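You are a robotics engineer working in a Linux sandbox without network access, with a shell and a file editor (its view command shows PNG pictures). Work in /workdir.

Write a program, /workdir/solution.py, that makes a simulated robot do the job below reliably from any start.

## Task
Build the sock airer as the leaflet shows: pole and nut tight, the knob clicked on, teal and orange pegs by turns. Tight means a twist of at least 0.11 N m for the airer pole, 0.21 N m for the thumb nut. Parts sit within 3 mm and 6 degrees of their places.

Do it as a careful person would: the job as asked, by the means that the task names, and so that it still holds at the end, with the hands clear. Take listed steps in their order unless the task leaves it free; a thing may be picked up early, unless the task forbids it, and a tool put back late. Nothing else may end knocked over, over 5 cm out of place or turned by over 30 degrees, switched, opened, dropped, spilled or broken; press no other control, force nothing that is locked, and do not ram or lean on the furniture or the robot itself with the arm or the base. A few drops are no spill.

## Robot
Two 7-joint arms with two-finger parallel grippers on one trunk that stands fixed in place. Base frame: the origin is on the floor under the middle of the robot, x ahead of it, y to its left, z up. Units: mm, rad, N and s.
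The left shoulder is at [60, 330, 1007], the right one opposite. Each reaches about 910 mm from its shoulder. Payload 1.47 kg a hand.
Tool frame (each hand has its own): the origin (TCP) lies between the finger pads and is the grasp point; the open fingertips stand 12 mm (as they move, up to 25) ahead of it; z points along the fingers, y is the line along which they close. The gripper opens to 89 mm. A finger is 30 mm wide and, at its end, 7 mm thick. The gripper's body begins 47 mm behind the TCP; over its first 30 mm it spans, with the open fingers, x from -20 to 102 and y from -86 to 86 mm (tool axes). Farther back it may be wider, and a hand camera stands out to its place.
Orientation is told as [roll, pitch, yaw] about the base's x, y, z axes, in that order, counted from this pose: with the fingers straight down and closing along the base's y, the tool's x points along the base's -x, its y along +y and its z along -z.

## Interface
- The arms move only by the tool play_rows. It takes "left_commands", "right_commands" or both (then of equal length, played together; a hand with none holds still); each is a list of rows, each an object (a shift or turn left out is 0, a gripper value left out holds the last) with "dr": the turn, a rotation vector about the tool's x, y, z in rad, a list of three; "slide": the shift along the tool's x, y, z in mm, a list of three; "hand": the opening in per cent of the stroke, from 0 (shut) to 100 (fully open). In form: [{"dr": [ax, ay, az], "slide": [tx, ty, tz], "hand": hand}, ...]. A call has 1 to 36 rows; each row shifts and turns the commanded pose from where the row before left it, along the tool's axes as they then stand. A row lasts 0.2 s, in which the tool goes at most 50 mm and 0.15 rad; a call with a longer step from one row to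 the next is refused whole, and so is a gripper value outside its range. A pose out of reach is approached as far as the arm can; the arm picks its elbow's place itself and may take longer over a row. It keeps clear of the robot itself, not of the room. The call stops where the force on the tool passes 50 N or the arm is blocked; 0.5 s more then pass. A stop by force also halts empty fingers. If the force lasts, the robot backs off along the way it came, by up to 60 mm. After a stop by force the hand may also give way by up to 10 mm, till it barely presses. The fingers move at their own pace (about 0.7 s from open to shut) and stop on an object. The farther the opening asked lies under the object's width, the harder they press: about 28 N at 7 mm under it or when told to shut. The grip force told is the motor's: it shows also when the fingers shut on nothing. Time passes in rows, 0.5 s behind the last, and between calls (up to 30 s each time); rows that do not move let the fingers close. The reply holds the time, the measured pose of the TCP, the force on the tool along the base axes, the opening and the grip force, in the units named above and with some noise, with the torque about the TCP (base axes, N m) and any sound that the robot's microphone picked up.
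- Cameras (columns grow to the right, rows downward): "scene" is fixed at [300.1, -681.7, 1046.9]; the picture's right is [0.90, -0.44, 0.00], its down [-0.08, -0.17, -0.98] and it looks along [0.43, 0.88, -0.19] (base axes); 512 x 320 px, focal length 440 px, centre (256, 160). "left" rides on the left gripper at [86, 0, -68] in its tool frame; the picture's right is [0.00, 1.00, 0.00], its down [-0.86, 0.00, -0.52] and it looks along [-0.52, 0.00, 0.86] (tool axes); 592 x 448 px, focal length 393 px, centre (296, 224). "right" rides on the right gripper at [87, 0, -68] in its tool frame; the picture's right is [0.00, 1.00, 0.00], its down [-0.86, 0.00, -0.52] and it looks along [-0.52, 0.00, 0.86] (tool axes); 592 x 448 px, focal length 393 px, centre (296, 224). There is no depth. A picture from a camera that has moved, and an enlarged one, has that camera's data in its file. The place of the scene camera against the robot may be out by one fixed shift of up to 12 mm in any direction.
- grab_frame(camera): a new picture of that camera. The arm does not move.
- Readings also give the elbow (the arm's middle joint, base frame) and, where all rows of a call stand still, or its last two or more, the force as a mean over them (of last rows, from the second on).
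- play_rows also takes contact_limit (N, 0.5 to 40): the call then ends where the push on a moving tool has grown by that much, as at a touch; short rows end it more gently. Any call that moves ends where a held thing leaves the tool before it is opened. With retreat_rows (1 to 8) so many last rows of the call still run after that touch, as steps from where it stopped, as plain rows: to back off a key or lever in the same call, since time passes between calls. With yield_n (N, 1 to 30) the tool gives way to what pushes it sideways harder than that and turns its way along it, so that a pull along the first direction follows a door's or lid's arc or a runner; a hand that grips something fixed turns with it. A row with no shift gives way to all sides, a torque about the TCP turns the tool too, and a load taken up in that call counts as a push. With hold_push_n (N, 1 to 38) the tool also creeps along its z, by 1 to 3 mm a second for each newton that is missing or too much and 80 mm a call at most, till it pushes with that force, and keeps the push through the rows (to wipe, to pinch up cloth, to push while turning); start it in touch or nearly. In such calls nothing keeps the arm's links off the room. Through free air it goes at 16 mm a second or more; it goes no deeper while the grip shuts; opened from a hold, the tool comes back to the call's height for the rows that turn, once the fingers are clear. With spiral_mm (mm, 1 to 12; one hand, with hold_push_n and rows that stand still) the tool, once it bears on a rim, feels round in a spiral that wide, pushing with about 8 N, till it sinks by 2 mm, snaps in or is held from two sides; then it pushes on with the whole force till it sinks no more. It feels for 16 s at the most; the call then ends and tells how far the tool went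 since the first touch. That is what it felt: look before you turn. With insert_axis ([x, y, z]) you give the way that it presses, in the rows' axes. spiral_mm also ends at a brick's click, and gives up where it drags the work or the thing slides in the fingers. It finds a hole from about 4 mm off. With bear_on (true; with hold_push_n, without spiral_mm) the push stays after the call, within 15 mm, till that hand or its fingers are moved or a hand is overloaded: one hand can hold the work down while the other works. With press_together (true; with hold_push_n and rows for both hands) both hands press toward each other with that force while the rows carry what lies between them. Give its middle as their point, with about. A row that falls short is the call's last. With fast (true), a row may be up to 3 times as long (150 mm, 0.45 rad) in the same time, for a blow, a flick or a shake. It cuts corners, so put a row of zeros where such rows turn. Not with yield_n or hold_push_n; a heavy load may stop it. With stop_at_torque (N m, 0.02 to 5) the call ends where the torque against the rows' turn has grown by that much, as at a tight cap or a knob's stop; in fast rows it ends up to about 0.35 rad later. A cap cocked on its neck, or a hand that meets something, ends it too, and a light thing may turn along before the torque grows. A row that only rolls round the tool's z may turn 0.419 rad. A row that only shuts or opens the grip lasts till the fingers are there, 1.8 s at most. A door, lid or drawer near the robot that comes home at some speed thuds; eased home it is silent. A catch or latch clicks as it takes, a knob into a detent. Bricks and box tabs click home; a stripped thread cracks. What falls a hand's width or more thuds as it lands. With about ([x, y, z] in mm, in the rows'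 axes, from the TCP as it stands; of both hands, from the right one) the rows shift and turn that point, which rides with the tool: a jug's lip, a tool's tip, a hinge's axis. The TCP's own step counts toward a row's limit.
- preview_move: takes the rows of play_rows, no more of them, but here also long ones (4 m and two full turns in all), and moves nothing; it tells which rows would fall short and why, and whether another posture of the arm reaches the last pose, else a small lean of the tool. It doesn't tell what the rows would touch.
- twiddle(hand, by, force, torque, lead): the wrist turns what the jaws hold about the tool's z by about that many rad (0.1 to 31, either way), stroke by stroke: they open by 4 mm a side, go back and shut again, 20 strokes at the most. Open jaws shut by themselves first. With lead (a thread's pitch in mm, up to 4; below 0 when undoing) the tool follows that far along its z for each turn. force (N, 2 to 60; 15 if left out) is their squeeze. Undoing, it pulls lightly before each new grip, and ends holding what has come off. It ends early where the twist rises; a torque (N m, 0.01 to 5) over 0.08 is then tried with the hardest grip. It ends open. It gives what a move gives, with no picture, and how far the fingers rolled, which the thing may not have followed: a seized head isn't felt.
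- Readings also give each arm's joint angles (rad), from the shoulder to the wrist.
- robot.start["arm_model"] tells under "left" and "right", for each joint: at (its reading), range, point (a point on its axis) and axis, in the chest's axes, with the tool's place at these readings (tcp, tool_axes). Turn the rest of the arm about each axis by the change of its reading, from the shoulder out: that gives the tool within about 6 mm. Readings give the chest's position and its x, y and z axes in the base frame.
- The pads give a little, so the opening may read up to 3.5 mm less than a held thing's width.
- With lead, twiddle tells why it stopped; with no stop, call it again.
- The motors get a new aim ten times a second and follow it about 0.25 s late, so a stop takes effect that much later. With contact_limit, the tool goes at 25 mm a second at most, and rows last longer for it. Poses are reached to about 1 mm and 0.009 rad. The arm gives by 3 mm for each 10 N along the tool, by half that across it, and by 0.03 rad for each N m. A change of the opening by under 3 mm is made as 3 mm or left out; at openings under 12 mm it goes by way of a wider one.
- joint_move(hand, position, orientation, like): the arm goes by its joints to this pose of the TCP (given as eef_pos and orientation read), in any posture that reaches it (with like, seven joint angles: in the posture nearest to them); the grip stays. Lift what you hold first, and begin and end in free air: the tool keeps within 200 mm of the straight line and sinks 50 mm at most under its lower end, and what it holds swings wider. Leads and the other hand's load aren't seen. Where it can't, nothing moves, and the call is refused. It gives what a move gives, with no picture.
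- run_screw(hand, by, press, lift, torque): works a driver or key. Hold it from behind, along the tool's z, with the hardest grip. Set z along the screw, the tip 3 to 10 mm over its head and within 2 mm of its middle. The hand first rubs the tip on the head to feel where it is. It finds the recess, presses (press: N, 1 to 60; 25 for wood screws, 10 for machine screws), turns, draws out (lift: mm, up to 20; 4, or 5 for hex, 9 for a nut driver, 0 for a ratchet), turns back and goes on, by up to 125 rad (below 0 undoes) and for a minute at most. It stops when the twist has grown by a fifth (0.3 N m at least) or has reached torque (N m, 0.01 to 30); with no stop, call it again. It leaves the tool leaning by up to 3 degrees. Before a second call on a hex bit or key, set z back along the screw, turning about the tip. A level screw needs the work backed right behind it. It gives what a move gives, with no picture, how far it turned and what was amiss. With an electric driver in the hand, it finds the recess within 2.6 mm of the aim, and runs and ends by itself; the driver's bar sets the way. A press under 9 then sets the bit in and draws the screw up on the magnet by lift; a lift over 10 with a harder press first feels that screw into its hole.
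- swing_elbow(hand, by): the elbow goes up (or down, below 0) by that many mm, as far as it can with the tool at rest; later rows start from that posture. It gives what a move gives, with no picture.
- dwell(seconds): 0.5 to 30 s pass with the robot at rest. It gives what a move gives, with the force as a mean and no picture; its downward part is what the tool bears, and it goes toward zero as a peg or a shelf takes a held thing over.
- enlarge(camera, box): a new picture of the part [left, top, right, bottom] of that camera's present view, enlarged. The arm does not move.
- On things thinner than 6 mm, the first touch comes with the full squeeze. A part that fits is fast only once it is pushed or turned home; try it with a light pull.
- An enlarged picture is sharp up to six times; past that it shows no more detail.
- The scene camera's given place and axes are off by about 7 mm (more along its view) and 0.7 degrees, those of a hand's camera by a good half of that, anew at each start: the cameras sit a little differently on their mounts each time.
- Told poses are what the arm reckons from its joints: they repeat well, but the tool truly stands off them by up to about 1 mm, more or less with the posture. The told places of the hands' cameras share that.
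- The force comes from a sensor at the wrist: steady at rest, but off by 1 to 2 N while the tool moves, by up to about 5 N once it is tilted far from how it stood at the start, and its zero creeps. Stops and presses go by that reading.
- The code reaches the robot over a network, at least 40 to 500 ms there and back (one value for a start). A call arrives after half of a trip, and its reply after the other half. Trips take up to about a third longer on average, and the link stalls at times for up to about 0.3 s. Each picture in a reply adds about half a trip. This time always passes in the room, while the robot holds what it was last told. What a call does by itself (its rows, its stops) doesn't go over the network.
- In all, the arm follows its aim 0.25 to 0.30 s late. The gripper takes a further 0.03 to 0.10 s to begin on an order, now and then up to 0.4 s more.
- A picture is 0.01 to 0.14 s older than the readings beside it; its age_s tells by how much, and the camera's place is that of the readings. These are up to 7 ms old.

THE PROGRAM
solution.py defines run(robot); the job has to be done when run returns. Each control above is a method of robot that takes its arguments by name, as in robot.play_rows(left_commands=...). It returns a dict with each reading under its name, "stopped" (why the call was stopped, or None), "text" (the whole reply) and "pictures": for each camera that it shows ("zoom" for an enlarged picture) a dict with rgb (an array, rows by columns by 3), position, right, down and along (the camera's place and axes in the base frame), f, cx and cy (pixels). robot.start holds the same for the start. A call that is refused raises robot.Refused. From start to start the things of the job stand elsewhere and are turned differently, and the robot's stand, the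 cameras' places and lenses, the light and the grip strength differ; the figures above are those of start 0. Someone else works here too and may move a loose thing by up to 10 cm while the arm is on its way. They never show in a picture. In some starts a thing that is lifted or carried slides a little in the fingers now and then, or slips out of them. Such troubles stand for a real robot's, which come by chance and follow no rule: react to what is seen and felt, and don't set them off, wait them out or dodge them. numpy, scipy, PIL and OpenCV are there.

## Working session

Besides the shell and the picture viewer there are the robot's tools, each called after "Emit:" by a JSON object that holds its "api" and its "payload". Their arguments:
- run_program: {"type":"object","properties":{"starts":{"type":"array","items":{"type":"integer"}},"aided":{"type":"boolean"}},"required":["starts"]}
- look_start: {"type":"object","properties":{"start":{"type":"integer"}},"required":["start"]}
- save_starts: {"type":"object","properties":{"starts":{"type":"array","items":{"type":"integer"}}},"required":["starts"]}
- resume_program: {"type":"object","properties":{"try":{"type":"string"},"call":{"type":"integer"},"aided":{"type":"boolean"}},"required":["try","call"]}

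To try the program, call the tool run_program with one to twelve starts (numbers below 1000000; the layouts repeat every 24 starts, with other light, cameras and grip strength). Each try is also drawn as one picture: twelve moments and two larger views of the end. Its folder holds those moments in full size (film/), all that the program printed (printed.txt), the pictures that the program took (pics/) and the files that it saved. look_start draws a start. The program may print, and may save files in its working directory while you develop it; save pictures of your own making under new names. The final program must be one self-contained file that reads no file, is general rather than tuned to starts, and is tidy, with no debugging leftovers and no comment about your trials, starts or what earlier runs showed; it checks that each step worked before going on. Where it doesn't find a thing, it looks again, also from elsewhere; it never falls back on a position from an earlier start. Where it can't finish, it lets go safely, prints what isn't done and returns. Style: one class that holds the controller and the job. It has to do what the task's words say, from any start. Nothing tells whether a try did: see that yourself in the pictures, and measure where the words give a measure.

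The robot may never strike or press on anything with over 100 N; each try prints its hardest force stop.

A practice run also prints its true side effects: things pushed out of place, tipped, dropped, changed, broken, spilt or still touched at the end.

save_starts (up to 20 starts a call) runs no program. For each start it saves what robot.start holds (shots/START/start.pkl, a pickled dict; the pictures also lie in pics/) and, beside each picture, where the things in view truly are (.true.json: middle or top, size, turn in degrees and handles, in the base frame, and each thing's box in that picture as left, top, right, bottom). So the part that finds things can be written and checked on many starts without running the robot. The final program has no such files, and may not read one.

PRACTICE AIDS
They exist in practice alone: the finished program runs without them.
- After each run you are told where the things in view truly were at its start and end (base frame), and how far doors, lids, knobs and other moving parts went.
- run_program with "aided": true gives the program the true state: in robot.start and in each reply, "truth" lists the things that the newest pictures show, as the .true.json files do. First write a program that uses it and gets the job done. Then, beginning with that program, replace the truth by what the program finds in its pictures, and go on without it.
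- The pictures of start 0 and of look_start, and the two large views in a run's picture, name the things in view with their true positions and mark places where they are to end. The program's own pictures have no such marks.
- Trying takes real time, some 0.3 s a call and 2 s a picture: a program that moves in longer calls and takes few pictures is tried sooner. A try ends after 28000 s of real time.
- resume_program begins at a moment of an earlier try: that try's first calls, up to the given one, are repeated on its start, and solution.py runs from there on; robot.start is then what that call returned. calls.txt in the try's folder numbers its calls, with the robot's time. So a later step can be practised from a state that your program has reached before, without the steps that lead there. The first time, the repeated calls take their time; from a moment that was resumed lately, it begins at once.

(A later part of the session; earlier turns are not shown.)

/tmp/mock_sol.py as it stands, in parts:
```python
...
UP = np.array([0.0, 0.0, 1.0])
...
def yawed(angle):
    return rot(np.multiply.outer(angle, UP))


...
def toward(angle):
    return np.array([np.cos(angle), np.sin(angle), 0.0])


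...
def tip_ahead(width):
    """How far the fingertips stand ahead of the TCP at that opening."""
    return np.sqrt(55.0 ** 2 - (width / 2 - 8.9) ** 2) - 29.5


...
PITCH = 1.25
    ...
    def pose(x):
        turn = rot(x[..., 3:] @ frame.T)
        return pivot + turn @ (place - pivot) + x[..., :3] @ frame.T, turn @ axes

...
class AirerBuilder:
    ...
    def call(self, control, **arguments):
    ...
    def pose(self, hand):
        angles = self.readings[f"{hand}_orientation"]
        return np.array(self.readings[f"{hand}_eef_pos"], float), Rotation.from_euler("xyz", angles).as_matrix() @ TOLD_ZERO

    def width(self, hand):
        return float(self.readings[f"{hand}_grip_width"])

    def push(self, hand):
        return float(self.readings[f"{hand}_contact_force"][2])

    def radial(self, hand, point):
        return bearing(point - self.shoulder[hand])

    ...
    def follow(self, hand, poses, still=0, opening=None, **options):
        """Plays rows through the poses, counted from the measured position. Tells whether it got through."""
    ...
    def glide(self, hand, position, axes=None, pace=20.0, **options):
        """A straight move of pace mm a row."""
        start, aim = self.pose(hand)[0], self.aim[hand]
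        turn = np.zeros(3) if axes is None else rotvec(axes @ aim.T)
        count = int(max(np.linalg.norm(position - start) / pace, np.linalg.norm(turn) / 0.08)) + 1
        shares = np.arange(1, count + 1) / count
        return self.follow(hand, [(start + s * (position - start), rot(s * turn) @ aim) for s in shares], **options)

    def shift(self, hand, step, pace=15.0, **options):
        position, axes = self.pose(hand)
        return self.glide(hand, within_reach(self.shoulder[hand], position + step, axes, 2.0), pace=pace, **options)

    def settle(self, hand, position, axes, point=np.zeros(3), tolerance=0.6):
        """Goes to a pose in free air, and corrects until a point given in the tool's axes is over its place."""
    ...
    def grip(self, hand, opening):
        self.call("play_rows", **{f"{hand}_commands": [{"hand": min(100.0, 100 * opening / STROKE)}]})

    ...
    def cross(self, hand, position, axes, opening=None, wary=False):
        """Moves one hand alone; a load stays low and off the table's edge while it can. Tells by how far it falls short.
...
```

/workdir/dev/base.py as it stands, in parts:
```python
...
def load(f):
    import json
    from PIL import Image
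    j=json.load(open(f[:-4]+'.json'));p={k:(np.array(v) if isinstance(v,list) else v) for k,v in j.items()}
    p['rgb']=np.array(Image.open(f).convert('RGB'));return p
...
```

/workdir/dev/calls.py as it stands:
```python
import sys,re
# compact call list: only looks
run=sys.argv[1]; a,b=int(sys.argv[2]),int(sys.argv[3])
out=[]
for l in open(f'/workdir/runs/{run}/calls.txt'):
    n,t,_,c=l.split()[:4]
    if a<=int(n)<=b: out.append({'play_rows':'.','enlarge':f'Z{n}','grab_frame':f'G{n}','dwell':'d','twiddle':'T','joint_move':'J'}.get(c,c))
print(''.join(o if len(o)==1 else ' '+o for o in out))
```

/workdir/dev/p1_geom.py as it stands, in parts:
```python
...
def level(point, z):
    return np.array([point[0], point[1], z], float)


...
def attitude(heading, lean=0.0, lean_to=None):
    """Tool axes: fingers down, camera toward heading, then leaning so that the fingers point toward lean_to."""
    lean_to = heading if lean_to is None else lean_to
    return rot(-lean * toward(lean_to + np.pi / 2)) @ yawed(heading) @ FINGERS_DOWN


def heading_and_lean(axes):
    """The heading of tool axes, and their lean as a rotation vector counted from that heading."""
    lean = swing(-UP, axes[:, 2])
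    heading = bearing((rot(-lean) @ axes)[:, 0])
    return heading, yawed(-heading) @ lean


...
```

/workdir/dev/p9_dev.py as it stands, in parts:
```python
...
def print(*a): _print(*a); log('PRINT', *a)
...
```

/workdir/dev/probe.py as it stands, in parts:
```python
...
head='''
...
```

```bash
cd /workdir; python - <<'E'
import cv2,glob,numpy as np
ims=[]
for r in sorted(glob.glob('runs/064_*')):
    im=cv2.imread(sorted(glob.glob(r+'/film/*.png'))[-1]); h,w=im.shape[:2]
    c=cv2.resize(im[int(.2*h):int(.8*h),int(.28*w):int(.78*w)],(320,240),interpolation=cv2.INTER_CUBIC); cv2.putText(c,r[-3:],(4,16),0,.55,(0,255,255),2); ims.append(c)
cv2.imwrite('/tmp/ends.png',np.vstack([np.hstack(ims[i:i+4]) for i in range(0,12,4)]))
E
sed -n 1,14p dev/p2_vision.py; sed -n 179,181p dev/p2_vision.py; grep -n "def arm_part" -A22 dev/p2_vision.py | cut -d- -f2- | head -30; grep -n '"disc": turned\|"nut": turned\|"bush": turned' -A2 dev/p2_vision.py | cut -c1-140
```

```text
# ---------------------------------------------------------------- the parts
# A part's origin is the middle of its lowest face (an arm's: the tip of its tenon), z points up.
# An outline is a table of edge samples: point, tangent, outward normal, and the sign of the
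# brightness step along the normal (0 where either may occur).

SOCKET, SOCKET_RADIUS, HUB_HEIGHT = 10.5, 20.0, 24.0
ARM_LENGTH, ARM_HEIGHT, TENON = 95.0, 30.0, 18.0
POLE_LENGTH, PEG_SHANK = 186.0, 57.0
PITCH = 1.25
THREAD = {"pole": 3.5, "nut": 7.5}  # how far above its seat a threaded part rests before it is turned
PEGS = ("orange peg", "teal peg")
TWO_FACED = ("bush", "disc")  # the same either way up
SEAT = {"foot": TABLE, "pole": 758.0, "bush": 863.0, "hub": 873.0, "arm": 879.0, "disc": 909.0, "nut": 919.0,
        "knob": 935.0, "teal peg": 909.0 - PEG_SHANK, "orange peg": 909.0 - PEG_SHANK}
POLE_TIP = SEAT["pole"] + POLE_LENGTH
145:    "bush": turned_part(
146-        [(15.5, 0), (16, 0.5), (16, 9.5), (15.5, 10)], bore=[(5.5, 1), (5.5, 9)],
147-        count=1, rest=748.0, colour="dark", paint=spots(11, 10),
--
160:    "disc": turned_part(
161-        [(25.2, 0), (26, 0.8), (26, 9.2), (25.2, 10)], bore=[(5.5, 1), (5.5, 9)], creases=[(6.5, 10, 0)],
162-        count=1, rest=748.0, colour="white", paint=spots(16, 10),
--
165:    "nut": turned_part(
166-        [(8, 0), (8, 4.59), (14.9, 4.6), (14.9, 13.4), (14.3, 14)], bore=[(4.3, 0), (4.3, 14)],
167-        count=1, rest=TABLE, colour="brass", paint=spots(9, 14),
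```

View /tmp/ends.png

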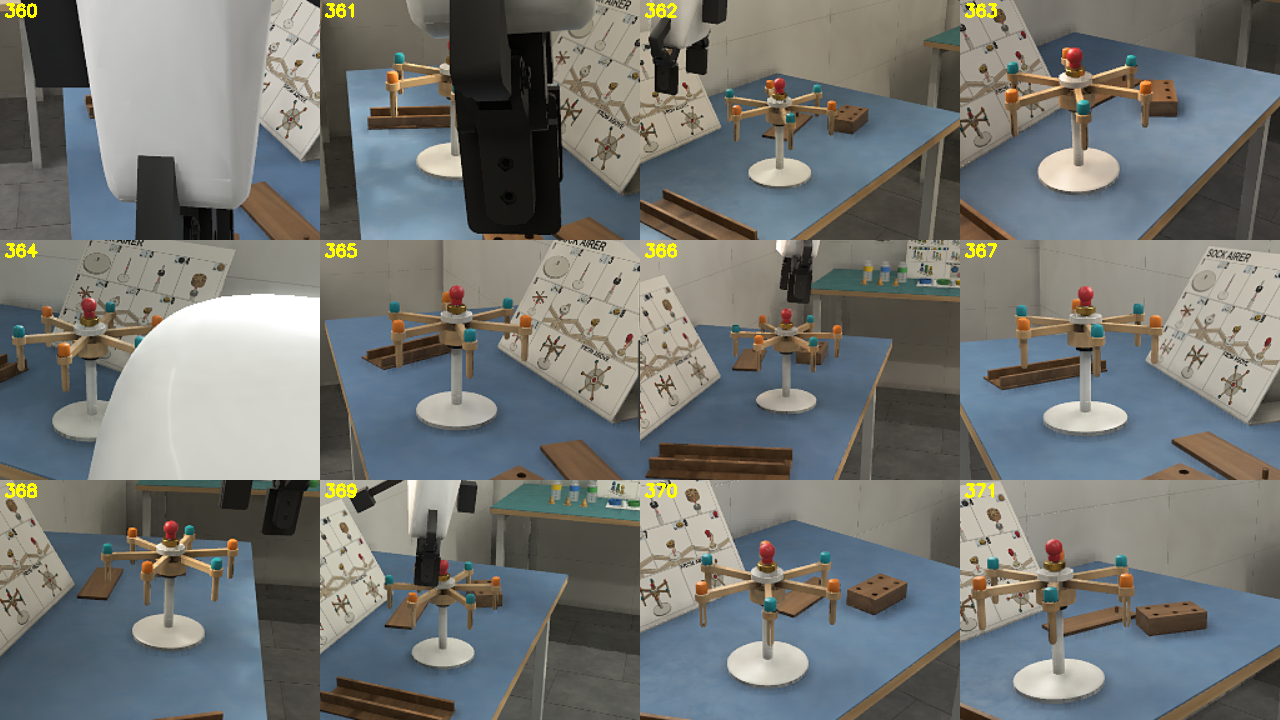

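```bash
cd /workdir; python dev/calls.py 064_start362 250 330; grep -n twiddle runs/064_start36[267]/calls.txt | cut -c14-; python - <<'E'
import json,glob
j=json.load(open(sorted(glob.glob('/workdir/shots/*/pics/*scene*.true.json'))[0]))
L=j if isinstance(j,list) else j.get('things',j)
print([t for t in L if 'arm' in str(t.get('name',t.get('kind','')))][:1])
E
grep -n '"arm": \|ARM_BOXES\|def arm' -A7 dev/p2_vision.py | cut -c1-170 | head -24
```

```text
 G250.. Z253.......d Z262 Z263........ Z272......d Z280 Z281......J.d Z291..TTT... G300. Z302.......d Z311 Z312..................
t362/calls.txt:90:90 343.3 s twiddle
t362/calls.txt:294:294 925.5 s twiddle
t362/calls.txt:295:295 992.3 s twiddle
t362/calls.txt:296:296 1032.6 s twiddle
t366/calls.txt:103:103 328.1 s twiddle
t366/calls.txt:305:305 874.0 s twiddle
t366/calls.txt:306:306 941.1 s twiddle
t366/calls.txt:307:307 978.7 s twiddle
t367/calls.txt:90:90 300.5 s twiddle
t367/calls.txt:302:302 863.7 s twiddle
t367/calls.txt:303:303 930.6 s twiddle
t367/calls.txt:304:304 968.0 s twiddle
[{'name': 'airer arm', 'centre': [555.0, 367.0, 762.0], 'size': [111.0, 22.0, 30.0], 'yaw': -86.0, 'tilt': 0, 'foot_top_z': [747.0, 777.0], 'box': [149, 177, 169, 192]}]
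71:def arm_outline(eye=None):
72-    """The top of an arm, and its tenon where the eye looks at that end."""
73-    ring = circle(10.95, ARM_HEIGHT - 0.3, 48, x=ARM_LENGTH)
74-    edges = [ring[ring[:, 0] > ARM_LENGTH - 8], circle(7.2, ARM_HEIGHT, 32, 1, ARM_LENGTH)]
75-    edges += [segment((-3, 4.8 * s, ARM_HEIGHT - 0.3), (82, 4.8 * s, ARM_HEIGHT - 0.3), (0, s, 0), 24) for s in (-1, 1)]
76-    edges.append(segment((-4.7, -3.5, ARM_HEIGHT - 0.3), (-4.7, 3.5, ARM_HEIGHT - 0.3), (-1, 0, 0), 10))
77-    if eye is not None and eye[0] < -20:
78-        edges += [segment((-4.8, 4.9 * s, 4), (-4.8, 4.9 * s, ARM_HEIGHT - 2), (0, s, 0), 12) for s in (-1, 1)]
--
153:    "arm": SimpleNamespace(
154-        count=6, rest=747.0, colour="wood", paint=np.array([[x, 0, ARM_HEIGHT] for x in range(0, 85, 12)], float),
155-        template=arm_outline()[::2], width=10.0, play=14.0, bite=20.0, leans=(0.0,), height=ARM_HEIGHT, radius=11.0,
156-        shell=np.vstack([[(x, y, z) for x in np.arange(-5, 86, 6) for y in (-5, 5) for z in (TENON, ARM_HEIGHT)],
157-                         spots(11, ARM_HEIGHT, 12, ARM_LENGTH), spots(11, TENON, 12, ARM_LENGTH), spots(7, 0, 4)]),
158-        boxes=np.array([[(-5, 85), (-5, 5), (TENON, ARM_HEIGHT)], [(-5, 5), (-5, 5), (0, TENON)],
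159-                        [(84, 106), (-11, 11), (TENON, ARM_HEIGHT)]])),
160-    "disc": turned_part(
--
179:SEAT = {"foot": TABLE, "pole": 758.0, "bush": 863.0, "hub": 873.0, "arm": 879.0, "disc": 909.0, "nut": 919.0,
180-        "knob": 935.0, "teal peg": 909.0 - PEG_SHANK, "orange peg": 909.0 - PEG_SHANK}
181-POLE_TIP = SEAT["pole"] + POLE_LENGTH
182-
183-# The rack, the block and the tray: boxes about the middle of the parts on them, x along their row.
184-SUPPORTS = {
```

```bash
cd /workdir; cat > /tmp/head.txt <<'E'
b.call = call; H = "left"
def state(tag):
    T = robot.grab_frame(camera="scene")["truth"]
    arms = sorted((round(t["yaw"]), t["foot_top_z"][1], t["tilt"]) for t in T if t["name"] == "airer arm")
    print(tag, " ".join(f"{y}:{z:.0f}/{t}" for y, z, t in arms), [(t["name"][-4:], *t["centre"][:2], t["tilt"]) for t in T if t["name"][-4:] in ("disc", " hub", " nut", "pole")])
def tw(torque, by=25.0, force=60.0):
    r = b.call("twiddle", hand=H, by=by, force=force, torque=torque, lead=PITCH * np.sign(by)); b.aim[H] = b.pose(H)[1]
    print("  ", [l[:60] for l in r["text"].splitlines() if l.startswith(("fingers", "stopped"))], r["left_orientation"][2])
E
(cat /tmp/head.txt; cat <<'E'
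state("before")
for q in (0.07, 0.15, 0.22, 0.25, 0.29):
    tw(q); state(q)
for k in (1, 2):
    p, R = b.pose(H)
    b.glide(H, p, yawed(1.3) @ b.aim[H], still=2); tw(0.29, 1.0); state("turned")
E
) | python dev/probe.py
```

```text
(no output)
```

Emit:
{"api": "resume_program", "payload": {"try": "064_start362", "call": 295, "aided": true}}

```text
start 362: the program ran to its end; ended at 1126 s after 19 calls; force stops 0; side effects: none; picture: runs/065_start362/film.png
truly, at the start (base frame, mm): airer foot middle [762.0, 229.0, 756.0], turned -56.0 degrees; bearing bush middle [825.0, -53.0, 753.0], turned -75.0 degrees; airer hub middle [618.0, 45.0, 752.0], turned -58.0 degrees; airer arm middle [547.0, 449.0, 762.0], turned -90.0 degrees; dolly peg middle [678.0, -131.0, 781.0], turned -80.0 degrees; airer arm middle [588.0, 449.0, 762.0], turned -90.0 degrees; dolly peg middle [685.0, -170.0, 781.0], turned -80.0 degrees; airer arm middle [630.0, 449.0, 762.0], turned -90.0 degrees; dolly peg middle [692.0, -210.0, 781.0], turned -80.0 degrees; airer arm middle [672.0, 448.0, 762.0], turned -90.0 degrees; dolly peg middle [717.0, -124.0, 781.0], turned -80.0 degrees; airer arm middle [714.0, 448.0, 762.0], turned -90.0 degrees; dolly peg middle [724.0, -163.0, 781.0], turned -80.0 degrees; airer arm middle [756.0, 448.0, 762.0], turned -90.0 degrees; dolly peg middle [731.0, -202.0, 781.0], turned -80.0 degrees; clamp disc middle [809.0, 10.0, 753.0], turned -75.0 degrees
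truly, at the end (base frame, mm): airer foot middle [661.0, 190.0, 756.0], turned -61.0 degrees; airer hub middle [662.0, 190.0, 885.0], turned -41.0 degrees; airer arm middle [728.0, 213.0, 896.0], turned 19.0 degrees; dolly peg middle [678.0, -131.0, 781.0], turned -80.0 degrees; airer arm middle [609.0, 237.0, 896.0], turned 138.0 degrees; dolly peg middle [685.0, -170.0, 781.0], turned -80.0 degrees; airer arm middle [676.0, 259.0, 897.0], turned 79.0 degrees; dolly peg middle [692.0, -210.0, 781.0], turned -80.0 degrees; airer arm middle [648.0, 121.0, 894.0], turned -101.0 degrees; dolly peg middle [717.0, -124.0, 781.0], turned -80.0 degrees; airer arm middle [715.0, 144.0, 895.0], turned -41.0 degrees; dolly peg middle [724.0, -163.0, 781.0], turned -80.0 degrees; airer arm middle [595.0, 167.0, 895.0], turned -161.0 degrees; dolly peg middle [731.0, -202.0, 781.0], turned -80.0 degrees; clamp disc middle [661.0, 189.0, 914.0], turned -86.0 degrees; airer pole middle [661.0, 190.0, 851.0], turned -49.0 degrees
start [540.0, -501.0, 1080.0] [-0.0, 0.1, 2.74] [0.33, 0.03, -0.68, 1.72, 0.01, 1.3, 0.05] [117.0, -345.0, 1299.0]
before -162:910/2 -102:910/2 -42:910/2 18:910/2 78:910/2 138:910/2 [(' hub', 662.0, 190.0, 0), ('disc', 661.0, 190.0, 0), ('pole', 661.0, 190.0, 0)]
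   ['fingers rolled: 2.339', 'stopped: the twist at the wrist rose to the torque asked for'] 1.052
0.07 -162:909/0 -102:909/0 -42:909/0 18:910/1 78:911/1 138:910/1 [(' hub', 662.0, 190.0, 0), ('disc', 661.0, 189.0, 0), ('pole', 661.0, 190.0, 0)]
   ['fingers rolled: 0.192', 'stopped: the twist at the wrist rose to the torque asked for'] 0.639
0.15 -162:910/1 -102:909/0 -42:910/0 18:912/1 78:913/2 138:911/1 [(' hub', 662.0, 190.0, 0), ('disc', 661.0, 189.0, 0), ('pole', 661.0, 190.0, 0)]
   ['fingers rolled: 0.035', 'stopped: the twist at the wrist rose to the torque asked for'] 0.494
0.22 -161:910/1 -101:909/0 -41:910/1 19:913/2 80:915/3 139:913/2 [(' hub', 662.0, 190.0, 0), ('disc', 661.0, 189.0, 0), ('pole', 661.0, 190.0, 0)]
   ['fingers rolled: 0.017', 'stopped: the twist at the wrist rose to the torque asked for'] 0.34
0.25 -162:910/1 -102:909/0 -42:910/1 18:913/3 78:915/4 138:913/3 [(' hub', 662.0, 190.0, 0), ('disc', 661.0, 189.0, 0), ('pole', 661.0, 190.0, 0)]
   ['fingers rolled: 0.035', 'stopped: the twist at the wrist rose to the torque asked for'] -2.891
0.29 -162:910/1 -102:909/0 -42:910/1 18:913/3 78:916/4 138:913/3 [(' hub', 662.0, 190.0, 0), ('disc', 661.0, 189.0, 0), ('pole', 661.0, 190.0, 0)]
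   ['fingers rolled: 0.017', 'stopped: the twist at the wrist rose to the torque asked for'] -1.871
turned -162:910/1 -102:909/0 -42:911/1 18:913/3 78:916/4 138:913/3 [(' hub', 662.0, 190.0, 0), ('disc', 661.0, 189.0, 0), ('pole', 661.0, 190.0, 0)]
   ['fingers rolled: 0.017', 'stopped: the twist at the wrist rose to the torque asked for'] -0.84
turned -161:910/1 -101:909/0 -41:911/1 19:913/3 79:916/4 138:913/3 [(' hub', 662.0, 190.0, 0), ('disc', 661.0, 189.0, 0), ('pole', 661.0, 190.0, 0)]
```

```bash
cd /workdir; (cat /tmp/head.txt; cat <<'E'
p0 = b.pose(H)[0]; rad = b.radial(H, p0); print(p0, heading_and_lean(b.pose(H)[1]), b.readings["left_contact_force"])
first = True
for name, lean, way, off in (("lean+r", .03, 0, 0), ("lean-r", .03, np.pi, 0), ("lean+t", .03, np.pi/2, 0), ("lean-t", .03, -np.pi/2, 0), ("plain", 0, 0, 0)):
    if not first:
        b.call("twiddle", hand=H, by=-2.0, force=60.0, lead=-PITCH); b.grip(H, 38); b.aim[H] = b.pose(H)[1]; state(" loose")
    first = False
    b.settle(H, level(p0, b.pose(H)[0][2]), attitude(heading_and_lean(b.aim[H])[0], lean, rad + way))
    tw(0.29); state(name)
E
) | python dev/probe.py; grep -n "def attitude" -A5 dev/p1_geom.py
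```

```text
77:def attitude(heading, lean=0.0, lean_to=None):
78-    """Tool axes: fingers down, camera toward heading, then leaning so that the fingers point toward lean_to."""
79-    lean_to = heading if lean_to is None else lean_to
80-    return rot(-lean * toward(lean_to + np.pi / 2)) @ yawed(heading) @ FINGERS_DOWN
81-
82-
```

Emit:
{"api": "resume_program", "payload": {"try": "064_start362", "call": 295, "aided": true}}

```text
start 362: the program ran to its end; ended at 1219 s after 32 calls; force stops 0; side effects: none; picture: runs/066_start362/film.png
truly, at the start (base frame, mm): airer foot middle [762.0, 229.0, 756.0], turned -56.0 degrees; bearing bush middle [825.0, -53.0, 753.0], turned -75.0 degrees; airer hub middle [618.0, 45.0, 752.0], turned -58.0 degrees; airer arm middle [547.0, 449.0, 762.0], turned -90.0 degrees; dolly peg middle [678.0, -131.0, 781.0], turned -80.0 degrees; airer arm middle [588.0, 449.0, 762.0], turned -90.0 degrees; dolly peg middle [685.0, -170.0, 781.0], turned -80.0 degrees; airer arm middle [630.0, 449.0, 762.0], turned -90.0 degrees; dolly peg middle [692.0, -210.0, 781.0], turned -80.0 degrees; airer arm middle [672.0, 448.0, 762.0], turned -90.0 degrees; dolly peg middle [717.0, -124.0, 781.0], turned -80.0 degrees; airer arm middle [714.0, 448.0, 762.0], turned -90.0 degrees; dolly peg middle [724.0, -163.0, 781.0], turned -80.0 degrees; airer arm middle [756.0, 448.0, 762.0], turned -90.0 degrees; dolly peg middle [731.0, -202.0, 781.0], turned -80.0 degrees; clamp disc middle [809.0, 10.0, 753.0], turned -75.0 degrees
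truly, at the end (base frame, mm): airer foot middle [661.0, 190.0, 756.0], turned -61.0 degrees; airer hub middle [662.0, 190.0, 885.0], turned -42.0 degrees; airer arm middle [729.0, 212.0, 896.0], turned 18.0 degrees; dolly peg middle [678.0, -131.0, 781.0], turned -80.0 degrees; airer arm middle [610.0, 237.0, 896.0], turned 138.0 degrees; dolly peg middle [685.0, -170.0, 781.0], turned -80.0 degrees; airer arm middle [676.0, 259.0, 897.0], turned 78.0 degrees; dolly peg middle [692.0, -210.0, 781.0], turned -80.0 degrees; airer arm middle [647.0, 121.0, 894.0], turned -102.0 degrees; dolly peg middle [717.0, -124.0, 781.0], turned -80.0 degrees; airer arm middle [714.0, 143.0, 895.0], turned -42.0 degrees; dolly peg middle [724.0, -163.0, 781.0], turned -80.0 degrees; airer arm middle [595.0, 168.0, 895.0], turned -162.0 degrees; dolly peg middle [731.0, -202.0, 781.0], turned -80.0 degrees; clamp disc middle [661.0, 190.0, 914.0], turned -87.0 degrees; airer pole middle [661.0, 190.0, 851.0], turned -49.0 degrees
start [540.0, -501.0, 1080.0] [-0.0, 0.1, 2.74] [0.33, 0.03, -0.68, 1.72, 0.01, 1.3, 0.05] [117.0, -345.0, 1299.0]
[661.3 189.4 947.8] (3.092558652725605, array([-0.01699991, -0.00400019,  0.        ])) [-0.6, 0.5, 0.0]
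   ['fingers rolled: 3.979', 'stopped: the twist at the wrist rose to the torque asked for'] 2.979
lean+r -160:910/1 -100:909/0 -40:910/1 20:913/2 80:914/3 140:912/2 [(' hub', 662.0, 190.0, 0), ('disc', 661.0, 190.0, 0), ('pole', 661.0, 190.0, 0)]
 loose -166:916/4 -107:914/2 -47:911/1 13:910/0 73:911/1 133:914/2 [(' hub', 661.0, 190.0, 0), ('disc', 662.0, 190.0, 0), ('pole', 661.0, 190.0, 0)]
   ['fingers rolled: 1.955', 'stopped: the twist at the wrist rose to the torque asked for'] -2.442
lean-r -162:910/1 -102:909/0 -42:911/1 18:913/3 78:916/4 138:913/3 [(' hub', 662.0, 190.0, 0), ('disc', 661.0, 190.0, 0), ('pole', 661.0, 190.0, 0)]
 loose -169:916/4 -109:914/3 -49:911/1 11:910/0 71:911/1 131:914/3 [(' hub', 661.0, 190.0, 0), ('disc', 662.0, 190.0, 0), ('pole', 661.0, 190.0, 0)]
   ['fingers rolled: 2.286', 'stopped: the twist at the wrist rose to the torque asked for'] -2.969
lean+t -162:910/1 -102:909/0 -42:911/1 18:913/3 78:916/4 138:913/2 [(' hub', 662.0, 190.0, 0), ('disc', 661.0, 190.0, 0), ('pole', 661.0, 190.0, 0)]
 loose -168:916/4 -108:914/3 -48:911/1 12:910/0 72:911/1 132:914/3 [(' hub', 661.0, 190.0, 0), ('disc', 662.0, 190.0, 0), ('pole', 661.0, 190.0, 0)]
   ['fingers rolled: 2.304', 'stopped: the twist at the wrist rose to the torque asked for'] -2.466
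lean-t -162:910/1 -102:910/0 -42:911/1 18:913/3 78:916/4 138:913/2 [(' hub', 662.0, 190.0, 0), ('disc', 661.0, 190.0, 0), ('pole', 661.0, 190.0, 0)]
 loose -168:916/4 -108:914/3 -48:911/1 12:910/0 72:911/1 132:914/3 [(' hub', 661.0, 190.0, 0), ('disc', 662.0, 190.0, 0), ('pole', 661.0, 190.0, 0)]
   ['fingers rolled: 2.409', 'stopped: the twist at the wrist rose to the torque asked for'] -3.016
plain -162:910/1 -102:910/0 -42:911/1 18:913/3 78:916/4 138:913/2 [(' hub', 662.0, 190.0, 0), ('disc', 661.0, 190.0, 0), ('pole', 661.0, 190.0, 0)]
```

```bash
cd /workdir; (cat /tmp/head.txt; cat <<'E'
p0 = b.pose(H)[0]; R0 = attitude(heading_and_lean(b.aim[H])[0])
b.grip(H, 64); b.settle(H, level(p0, 912 + tip_ahead(52)), R0); b.grip(H, 0); f0 = b.push(H)
b.shift(H, -2.5 * UP, 1.0, contact_limit=5.0); c = b.pose(H)[0]; print(b.width(H), c, b.push(H) - f0)
b.follow(H, [(c + 1.5 * toward(a), R0) for a in np.arange(0, 9, 0.8)] + [(c, R0)], still=2); print(b.pose(H)[0], b.readings["left_contact_force"])
b.grip(H, 64); state("wiggled")
b.settle(H, p0, R0); b.grip(H, 38)
tw(0.29); state("tight")
tw(0.29); state("again")
E
) | python dev/probe.py; sed -n 262,272p runs/064_start362/calls.txt | tr '\n' ';'
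```

```text
262 784.4 s enlarge;263 785.1 s enlarge;264 786.8 s play_rows;265 788.2 s play_rows;266 789.6 s play_rows;267 791.0 s play_rows;268 797.2 s play_rows;269 798.5 s play_rows;270 800.7 s play_rows;271 806.2 s play_rows;272 806.5 s enlarge;
```

Emit:
{"api": "resume_program", "payload": {"try": "064_start362", "call": 295, "aided": true}}

```text
start 362: the program ran to its end; ended at 1062 s after 15 calls; force stops 0; side effects: none; picture: runs/067_start362/film.png
truly, at the start (base frame, mm): airer foot middle [762.0, 229.0, 756.0], turned -56.0 degrees; bearing bush middle [825.0, -53.0, 753.0], turned -75.0 degrees; airer hub middle [618.0, 45.0, 752.0], turned -58.0 degrees; airer arm middle [547.0, 449.0, 762.0], turned -90.0 degrees; dolly peg middle [678.0, -131.0, 781.0], turned -80.0 degrees; airer arm middle [588.0, 449.0, 762.0], turned -90.0 degrees; dolly peg middle [685.0, -170.0, 781.0], turned -80.0 degrees; airer arm middle [630.0, 449.0, 762.0], turned -90.0 degrees; dolly peg middle [692.0, -210.0, 781.0], turned -80.0 degrees; airer arm middle [672.0, 448.0, 762.0], turned -90.0 degrees; dolly peg middle [717.0, -124.0, 781.0], turned -80.0 degrees; airer arm middle [714.0, 448.0, 762.0], turned -90.0 degrees; dolly peg middle [724.0, -163.0, 781.0], turned -80.0 degrees; airer arm middle [756.0, 448.0, 762.0], turned -90.0 degrees; dolly peg middle [731.0, -202.0, 781.0], turned -80.0 degrees; clamp disc middle [809.0, 10.0, 753.0], turned -75.0 degrees
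truly, at the end (base frame, mm): airer foot middle [661.0, 190.0, 756.0], turned -61.0 degrees; airer hub middle [662.0, 190.0, 885.0], turned -42.0 degrees; airer arm middle [729.0, 212.0, 896.0], turned 18.0 degrees; dolly peg middle [678.0, -131.0, 781.0], turned -80.0 degrees; airer arm middle [610.0, 237.0, 896.0], turned 138.0 degrees; dolly peg middle [685.0, -170.0, 781.0], turned -80.0 degrees; airer arm middle [677.0, 259.0, 897.0], turned 78.0 degrees; dolly peg middle [692.0, -210.0, 781.0], turned -80.0 degrees; airer arm middle [647.0, 121.0, 894.0], turned -102.0 degrees; dolly peg middle [717.0, -124.0, 781.0], turned -80.0 degrees; airer arm middle [714.0, 143.0, 895.0], turned -42.0 degrees; dolly peg middle [724.0, -163.0, 781.0], turned -80.0 degrees; airer arm middle [595.0, 168.0, 895.0], turned -162.0 degrees; dolly peg middle [731.0, -202.0, 781.0], turned -80.0 degrees; clamp disc middle [661.0, 190.0, 914.0], turned -87.0 degrees; airer pole middle [661.0, 190.0, 851.0], turned -49.0 degrees
start [540.0, -501.0, 1080.0] [-0.0, 0.1, 2.74] [0.33, 0.03, -0.68, 1.72, 0.01, 1.3, 0.05] [117.0, -345.0, 1299.0]
51.7 [661.3 189.5 934.3] 3.5
[661.4 189.4 934.3] [-1.2, 0.9, 3.5]
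wiggled -162:910/2 -102:910/2 -42:910/2 18:910/2 78:910/2 138:910/2 [(' hub', 662.0, 190.0, 0), ('disc', 661.0, 190.0, 0), ('pole', 661.0, 190.0, 0)]
   ['fingers rolled: 3.979', 'stopped: the twist at the wrist rose to the torque asked for'] 3.009
tight -160:910/1 -100:909/0 -40:910/1 20:912/2 80:913/2 140:912/2 [(' hub', 662.0, 190.0, 0), ('disc', 661.0, 190.0, 0), ('pole', 661.0, 190.0, 0)]
   ['fingers rolled: 0.017', 'stopped: the twist at the wrist rose to the torque asked for'] 2.857
again -162:910/1 -102:909/0 -42:910/1 18:913/2 78:915/4 138:913/2 [(' hub', 662.0, 190.0, 0), ('disc', 661.0, 190.0, 0), ('pole', 661.0, 190.0, 0)]
```

```bash
cd /workdir; (cat /tmp/head.txt; cat <<'E'
p0 = b.pose(H)[0]; R0 = attitude(heading_and_lean(b.aim[H])[0])
b.grip(H, 64); b.settle(H, level(p0, 912 + tip_ahead(52)), R0); b.grip(H, 0); f0 = b.push(H)
b.shift(H, -2.5 * UP, 1.0, contact_limit=5.0); c = b.pose(H)[0]; print(b.width(H), c, b.push(H) - f0)
b.shift(H, 1.8 * toward(1.35), 0.6, still=2); print(b.pose(H)[0], b.readings["left_contact_force"])
b.grip(H, 64); state("pushed")
b.settle(H, p0, R0); b.grip(H, 38)
tw(0.29); state("tight")
tw(0.29); state("again")
E
) | python dev/probe.py
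```

```text
(no output)
```

Emit:
{"api": "resume_program", "payload": {"try": "064_start362", "call": 295, "aided": true}}

```text
start 362: the program ran to its end; ended at 1060 s after 15 calls; force stops 0; side effects: none; picture: runs/068_start362/film.png
truly, at the start (base frame, mm): airer foot middle [762.0, 229.0, 756.0], turned -56.0 degrees; bearing bush middle [825.0, -53.0, 753.0], turned -75.0 degrees; airer hub middle [618.0, 45.0, 752.0], turned -58.0 degrees; airer arm middle [547.0, 449.0, 762.0], turned -90.0 degrees; dolly peg middle [678.0, -131.0, 781.0], turned -80.0 degrees; airer arm middle [588.0, 449.0, 762.0], turned -90.0 degrees; dolly peg middle [685.0, -170.0, 781.0], turned -80.0 degrees; airer arm middle [630.0, 449.0, 762.0], turned -90.0 degrees; dolly peg middle [692.0, -210.0, 781.0], turned -80.0 degrees; airer arm middle [672.0, 448.0, 762.0], turned -90.0 degrees; dolly peg middle [717.0, -124.0, 781.0], turned -80.0 degrees; airer arm middle [714.0, 448.0, 762.0], turned -90.0 degrees; dolly peg middle [724.0, -163.0, 781.0], turned -80.0 degrees; airer arm middle [756.0, 448.0, 762.0], turned -90.0 degrees; dolly peg middle [731.0, -202.0, 781.0], turned -80.0 degrees; clamp disc middle [809.0, 10.0, 753.0], turned -75.0 degrees
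truly, at the end (base frame, mm): airer foot middle [661.0, 190.0, 756.0], turned -61.0 degrees; airer hub middle [662.0, 190.0, 885.0], turned -42.0 degrees; airer arm middle [729.0, 212.0, 896.0], turned 18.0 degrees; dolly peg middle [678.0, -131.0, 781.0], turned -80.0 degrees; airer arm middle [610.0, 237.0, 896.0], turned 138.0 degrees; dolly peg middle [685.0, -170.0, 781.0], turned -80.0 degrees; airer arm middle [677.0, 259.0, 896.0], turned 78.0 degrees; dolly peg middle [692.0, -210.0, 781.0], turned -80.0 degrees; airer arm middle [647.0, 121.0, 894.0], turned -102.0 degrees; dolly peg middle [717.0, -124.0, 781.0], turned -80.0 degrees; airer arm middle [714.0, 143.0, 895.0], turned -42.0 degrees; dolly peg middle [724.0, -163.0, 781.0], turned -80.0 degrees; airer arm middle [595.0, 168.0, 895.0], turned -162.0 degrees; dolly peg middle [731.0, -202.0, 781.0], turned -80.0 degrees; clamp disc middle [662.0, 190.0, 914.0], turned -87.0 degrees; airer pole middle [661.0, 190.0, 851.0], turned -49.0 degrees
start [540.0, -501.0, 1080.0] [-0.0, 0.1, 2.74] [0.33, 0.03, -0.68, 1.72, 0.01, 1.3, 0.05] [117.0, -345.0, 1299.0]
51.7 [661.3 189.5 934.3] 3.3
[661.4 189.8 934.3] [-1.3, -0.2, 3.5]
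pushed -162:910/2 -102:910/2 -42:910/2 18:910/2 78:910/2 138:910/2 [(' hub', 662.0, 190.0, 0), ('disc', 661.0, 190.0, 0), ('pole', 661.0, 190.0, 0)]
   ['fingers rolled: 3.979', 'stopped: the twist at the wrist rose to the torque asked for'] 3.005
tight -160:910/1 -100:909/0 -40:910/1 20:912/2 80:913/2 140:912/1 [(' hub', 662.0, 190.0, 0), ('disc', 662.0, 190.0, 0), ('pole', 661.0, 190.0, 0)]
   ['fingers rolled: 0.017', 'stopped: the twist at the wrist rose to the torque asked for'] 2.888
again -162:910/1 -102:909/0 -42:910/1 18:913/2 78:914/3 138:913/2 [(' hub', 662.0, 190.0, 0), ('disc', 662.0, 190.0, 0), ('pole', 661.0, 190.0, 0)]
```

```bash
cd /workdir; (cat /tmp/head.txt; cat <<'E'
p0 = b.pose(H)[0]; R0 = attitude(heading_and_lean(b.aim[H])[0])
b.grip(H, 64); b.settle(H, level(p0, 912 + tip_ahead(52)), R0); b.grip(H, 0); f0 = b.push(H)
b.shift(H, -2.5 * UP, 1.0, contact_limit=5.0); c = b.pose(H)[0]
for a in np.arange(6) * np.pi / 2:
    b.glide(H, c + 2.5 * toward(a), pace=1.0, still=1); print((b.pose(H)[0] - c)[:2].round(1), b.readings["left_contact_force"], end=" ")
b.glide(H, c, pace=1.0, still=1); print((b.pose(H)[0] - c)[:2].round(1))
b.grip(H, 64); state("wiggled")
b.settle(H, p0, R0); b.grip(H, 38)
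tw(0.29); state("tight")
tw(0.29); state("again")
E
) | python dev/probe.py
```

```text
(no output)
```

Emit:
{"api": "resume_program", "payload": {"try": "064_start362", "call": 295, "aided": true}}

```text
start 362: the program ran to its end; ended at 1069 s after 21 calls; force stops 0; side effects: none; picture: runs/069_start362/film.png
truly, at the start (base frame, mm): airer foot middle [762.0, 229.0, 756.0], turned -56.0 degrees; bearing bush middle [825.0, -53.0, 753.0], turned -75.0 degrees; airer hub middle [618.0, 45.0, 752.0], turned -58.0 degrees; airer arm middle [547.0, 449.0, 762.0], turned -90.0 degrees; dolly peg middle [678.0, -131.0, 781.0], turned -80.0 degrees; airer arm middle [588.0, 449.0, 762.0], turned -90.0 degrees; dolly peg middle [685.0, -170.0, 781.0], turned -80.0 degrees; airer arm middle [630.0, 449.0, 762.0], turned -90.0 degrees; dolly peg middle [692.0, -210.0, 781.0], turned -80.0 degrees; airer arm middle [672.0, 448.0, 762.0], turned -90.0 degrees; dolly peg middle [717.0, -124.0, 781.0], turned -80.0 degrees; airer arm middle [714.0, 448.0, 762.0], turned -90.0 degrees; dolly peg middle [724.0, -163.0, 781.0], turned -80.0 degrees; airer arm middle [756.0, 448.0, 762.0], turned -90.0 degrees; dolly peg middle [731.0, -202.0, 781.0], turned -80.0 degrees; clamp disc middle [809.0, 10.0, 753.0], turned -75.0 degrees
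truly, at the end (base frame, mm): airer foot middle [661.0, 190.0, 756.0], turned -61.0 degrees; airer hub middle [662.0, 190.0, 885.0], turned -42.0 degrees; airer arm middle [729.0, 212.0, 896.0], turned 18.0 degrees; dolly peg middle [678.0, -131.0, 781.0], turned -80.0 degrees; airer arm middle [610.0, 238.0, 895.0], turned 138.0 degrees; dolly peg middle [685.0, -170.0, 781.0], turned -80.0 degrees; airer arm middle [677.0, 259.0, 896.0], turned 78.0 degrees; dolly peg middle [692.0, -210.0, 781.0], turned -80.0 degrees; airer arm middle [647.0, 121.0, 894.0], turned -102.0 degrees; dolly peg middle [717.0, -124.0, 781.0], turned -80.0 degrees; airer arm middle [714.0, 143.0, 895.0], turned -42.0 degrees; dolly peg middle [724.0, -163.0, 781.0], turned -80.0 degrees; airer arm middle [595.0, 169.0, 895.0], turned -162.0 degrees; dolly peg middle [731.0, -202.0, 781.0], turned -80.0 degrees; clamp disc middle [661.0, 190.0, 914.0], turned -87.0 degrees; airer pole middle [661.0, 190.0, 851.0], turned -49.0 degrees
start [540.0, -501.0, 1080.0] [-0.0, 0.1, 2.74] [0.33, 0.03, -0.68, 1.72, 0.01, 1.3, 0.05] [117.0, -345.0, 1299.0]
[ 0.9 -0.3] [-5.4, 1.5, 4.6] [1.  0.2] [-3.1, -1.0, 3.8] [-0.7  0.9] [2.5, -1.4, 2.1] [-0.8  0.1] [-0.1, 1.6, 2.8] [ 0.8 -0.3] [-5.0, 2.7, 4.0] [0.9 0.3] [-1.7, -0.5, 3.0] [0.  0.4]
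wiggled -162:910/2 -102:910/2 -42:910/2 18:910/2 78:910/2 138:910/2 [(' hub', 662.0, 190.0, 0), ('disc', 661.0, 190.0, 0), ('pole', 661.0, 190.0, 0)]
   ['fingers rolled: 3.979', 'stopped: the twist at the wrist rose to the torque asked for'] 3.037
tight -160:910/1 -100:909/0 -40:910/1 20:912/2 80:912/2 140:911/1 [(' hub', 662.0, 190.0, 0), ('disc', 662.0, 190.0, 0), ('pole', 661.0, 190.0, 0)]
   ['fingers rolled: 0.035', 'stopped: the twist at the wrist rose to the torque asked for'] 2.883
again -162:910/1 -102:909/0 -42:910/1 18:913/2 78:914/3 138:912/2 [(' hub', 662.0, 190.0, 0), ('disc', 661.0, 190.0, 0), ('pole', 661.0, 190.0, 0)]
```

```bash
cd /workdir; (cat /tmp/head.txt; cat <<'E'
p0 = b.pose(H)[0]; R0 = attitude(heading_and_lean(b.aim[H])[0])
b.grip(H, 64); b.settle(H, level(p0, 912 + tip_ahead(52)), R0); b.grip(H, 0); f0 = b.push(H)
b.shift(H, -2.5 * UP, 1.0, contact_limit=5.0); c = b.pose(H)[0]; print(b.readings["left_contact_force"])
b.glide(H, c + 3.0 * toward(1.2), pace=1.0, still=2); print((b.pose(H)[0] - c)[:2].round(1), b.readings["left_contact_force"])
b.grip(H, 64); state("pushed")
b.settle(H, p0, R0); b.grip(H, 38)
tw(0.29); state("tight")
tw(0.29); state("again")
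E
) | python dev/probe.py
```

```text
(no output)
```

Emit:
{"api": "resume_program", "payload": {"try": "064_start362", "call": 295, "aided": true}}

```text
start 362: the program ran to its end; ended at 1061 s after 16 calls; force stops 0; side effects: none; picture: runs/070_start362/film.png
truly, at the start (base frame, mm): airer foot middle [762.0, 229.0, 756.0], turned -56.0 degrees; bearing bush middle [825.0, -53.0, 753.0], turned -75.0 degrees; airer hub middle [618.0, 45.0, 752.0], turned -58.0 degrees; airer arm middle [547.0, 449.0, 762.0], turned -90.0 degrees; dolly peg middle [678.0, -131.0, 781.0], turned -80.0 degrees; airer arm middle [588.0, 449.0, 762.0], turned -90.0 degrees; dolly peg middle [685.0, -170.0, 781.0], turned -80.0 degrees; airer arm middle [630.0, 449.0, 762.0], turned -90.0 degrees; dolly peg middle [692.0, -210.0, 781.0], turned -80.0 degrees; airer arm middle [672.0, 448.0, 762.0], turned -90.0 degrees; dolly peg middle [717.0, -124.0, 781.0], turned -80.0 degrees; airer arm middle [714.0, 448.0, 762.0], turned -90.0 degrees; dolly peg middle [724.0, -163.0, 781.0], turned -80.0 degrees; airer arm middle [756.0, 448.0, 762.0], turned -90.0 degrees; dolly peg middle [731.0, -202.0, 781.0], turned -80.0 degrees; clamp disc middle [809.0, 10.0, 753.0], turned -75.0 degrees
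truly, at the end (base frame, mm): airer foot middle [661.0, 190.0, 756.0], turned -61.0 degrees; airer hub middle [661.0, 190.0, 885.0], turned -42.0 degrees; airer arm middle [728.0, 212.0, 896.0], turned 18.0 degrees; dolly peg middle [678.0, -131.0, 781.0], turned -80.0 degrees; airer arm middle [609.0, 237.0, 895.0], turned 138.0 degrees; dolly peg middle [685.0, -170.0, 781.0], turned -80.0 degrees; airer arm middle [675.0, 259.0, 896.0], turned 79.0 degrees; dolly peg middle [692.0, -210.0, 781.0], turned -80.0 degrees; airer arm middle [647.0, 121.0, 894.0], turned -102.0 degrees; dolly peg middle [717.0, -124.0, 781.0], turned -80.0 degrees; airer arm middle [714.0, 143.0, 895.0], turned -42.0 degrees; dolly peg middle [724.0, -163.0, 781.0], turned -80.0 degrees; airer arm middle [594.0, 168.0, 894.0], turned -162.0 degrees; dolly peg middle [731.0, -202.0, 781.0], turned -80.0 degrees; clamp disc middle [661.0, 190.0, 914.0], turned -84.0 degrees; airer pole middle [661.0, 190.0, 851.0], turned -49.0 degrees
start [540.0, -501.0, 1080.0] [-0.0, 0.1, 2.74] [0.33, 0.03, -0.68, 1.72, 0.01, 1.3, 0.05] [117.0, -345.0, 1299.0]
[-1.0, 0.6, 3.3]
[0.8 0.5] [-2.4, -0.7, 3.6]
pushed -162:910/2 -102:910/2 -42:910/2 18:910/2 78:910/2 138:910/2 [(' hub', 662.0, 190.0, 0), ('disc', 662.0, 190.0, 0), ('pole', 661.0, 190.0, 0)]
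   ['fingers rolled: 3.979', 'stopped: the twist at the wrist rose to the torque asked for'] 2.981
tight -160:910/1 -100:909/0 -40:910/1 20:912/2 80:913/2 140:911/1 [(' hub', 661.0, 190.0, 0), ('disc', 661.0, 190.0, 0), ('pole', 661.0, 190.0, 0)]
   ['fingers rolled: 0.035', 'stopped: the twist at the wrist rose to the torque asked for'] 2.895
again -162:910/1 -102:909/0 -42:910/1 18:913/2 79:914/3 138:912/2 [(' hub', 661.0, 190.0, 0), ('disc', 661.0, 190.0, 0), ('pole', 661.0, 190.0, 0)]
```

```bash
cd /workdir; (cat /tmp/head.txt; cat <<'E'
p0 = b.pose(H)[0]
b.settle(H, p0, attitude(heading_and_lean(b.aim[H])[0], 0.05, 1.36))
tw(0.29); state("tight"); print(heading_and_lean(b.pose(H)[1]))
b.grip(H, 60); b.shift(H, 60 * UP)
P = robot.enlarge(camera="scene", box=[215, 105, 300, 158])["pictures"]["zoom"]
E
) | python dev/probe.py
```

```text
(no output)
```

Emit:
{"api": "resume_program", "payload": {"try": "064_start362", "call": 295, "aided": true}}

```text
start 362: the program ran to its end; ended at 1038 s after 8 calls; force stops 0; side effects: none; picture: runs/071_start362/film.png
truly, at the start (base frame, mm): airer foot middle [762.0, 229.0, 756.0], turned -56.0 degrees; bearing bush middle [825.0, -53.0, 753.0], turned -75.0 degrees; airer hub middle [618.0, 45.0, 752.0], turned -58.0 degrees; airer arm middle [547.0, 449.0, 762.0], turned -90.0 degrees; dolly peg middle [678.0, -131.0, 781.0], turned -80.0 degrees; airer arm middle [588.0, 449.0, 762.0], turned -90.0 degrees; dolly peg middle [685.0, -170.0, 781.0], turned -80.0 degrees; airer arm middle [630.0, 449.0, 762.0], turned -90.0 degrees; dolly peg middle [692.0, -210.0, 781.0], turned -80.0 degrees; airer arm middle [672.0, 448.0, 762.0], turned -90.0 degrees; dolly peg middle [717.0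, -124.0, 781.0], turned -80.0 degrees; airer arm middle [714.0, 448.0, 762.0], turned -90.0 degrees; dolly peg middle [724.0, -163.0, 781.0], turned -80.0 degrees; airer arm middle [756.0, 448.0, 762.0], turned -90.0 degrees; dolly peg middle [731.0, -202.0, 781.0], turned -80.0 degrees; clamp disc middle [809.0, 10.0, 753.0], turned -75.0 degrees
truly, at the end (base frame, mm): airer foot middle [661.0, 190.0, 756.0], turned -61.0 degrees; airer hub middle [662.0, 190.0, 885.0], turned -41.0 degrees; airer arm middle [728.0, 213.0, 895.0], turned 18.0 degrees; dolly peg middle [678.0, -131.0, 781.0], turned -80.0 degrees; airer arm middle [609.0, 237.0, 895.0], turned 139.0 degrees; dolly peg middle [685.0, -170.0, 781.0], turned -80.0 degrees; airer arm middle [676.0, 259.0, 896.0], turned 79.0 degrees; dolly peg middle [692.0, -210.0, 781.0], turned -80.0 degrees; airer arm middle [648.0, 121.0, 894.0], turned -101.0 degrees; dolly peg middle [717.0, -124.0, 781.0], turned -80.0 degrees; airer arm middle [715.0, 144.0, 894.0], turned -41.0 degrees; dolly peg middle [724.0, -163.0, 781.0], turned -80.0 degrees; airer arm middle [595.0, 167.0, 894.0], turned -161.0 degrees; dolly peg middle [731.0, -202.0, 781.0], turned -80.0 degrees; clamp disc middle [661.0, 189.0, 914.0], turned -86.0 degrees; airer pole middle [661.0, 190.0, 851.0], turned -49.0 degrees
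start [540.0, -501.0, 1080.0] [-0.0, 0.1, 2.74] [0.33, 0.03, -0.68, 1.72, 0.01, 1.3, 0.05] [117.0, -345.0, 1299.0]
   ['fingers rolled: 3.805', 'stopped: the twist at the wrist rose to the torque asked for'] -3.025
tight -161:910/1 -101:909/0 -41:910/1 18:912/2 79:913/3 139:911/1 [(' hub', 662.0, 190.0, 0), ('disc', 661.0, 189.0, 0), ('pole', 661.0, 190.0, 0)]
(0.11670517281230987, array([ 0.04499962, -0.00500169,  0.        ]))
```

```bash
cd /workdir; (cat /tmp/head.txt; cat <<'E'
p0 = b.pose(H)[0]; u = toward(1.36); R = attitude(1.36 + np.pi)
b.shift(H, 50 * UP)
b.cross(H, level(p0 + 62 * u, 990), R, 24); b.settle(H, level(p0 + 62 * u + [.5, .5, 0], 950), R); b.shift(H, (925 - b.pose(H)[0][2]) * UP, 4.0, contact_limit=5.0)
b.grip(H, 0); c = b.pose(H)[0]; print(b.width(H))
def at(): return (b.pose(H)[0] - c) @ u
for step in (-1.5, -2.0, -2.0):
    b.shift(H, step * u, 1.0, still=2); print(round(at(), 2), round(np.array(b.readings["left_contact_force"]) @ u, 1))
    if at() < -0.45: break
b.grip(H, 24); b.shift(H, 65 * UP); state("pushed")
b.glide(H, level(p0, 990)); b.grip(H, 50); b.settle(H, p0, R); b.grip(H, 38)
tw(0.29); state("tight")
E
) | python dev/probe.py
```

```text
(no output)
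```

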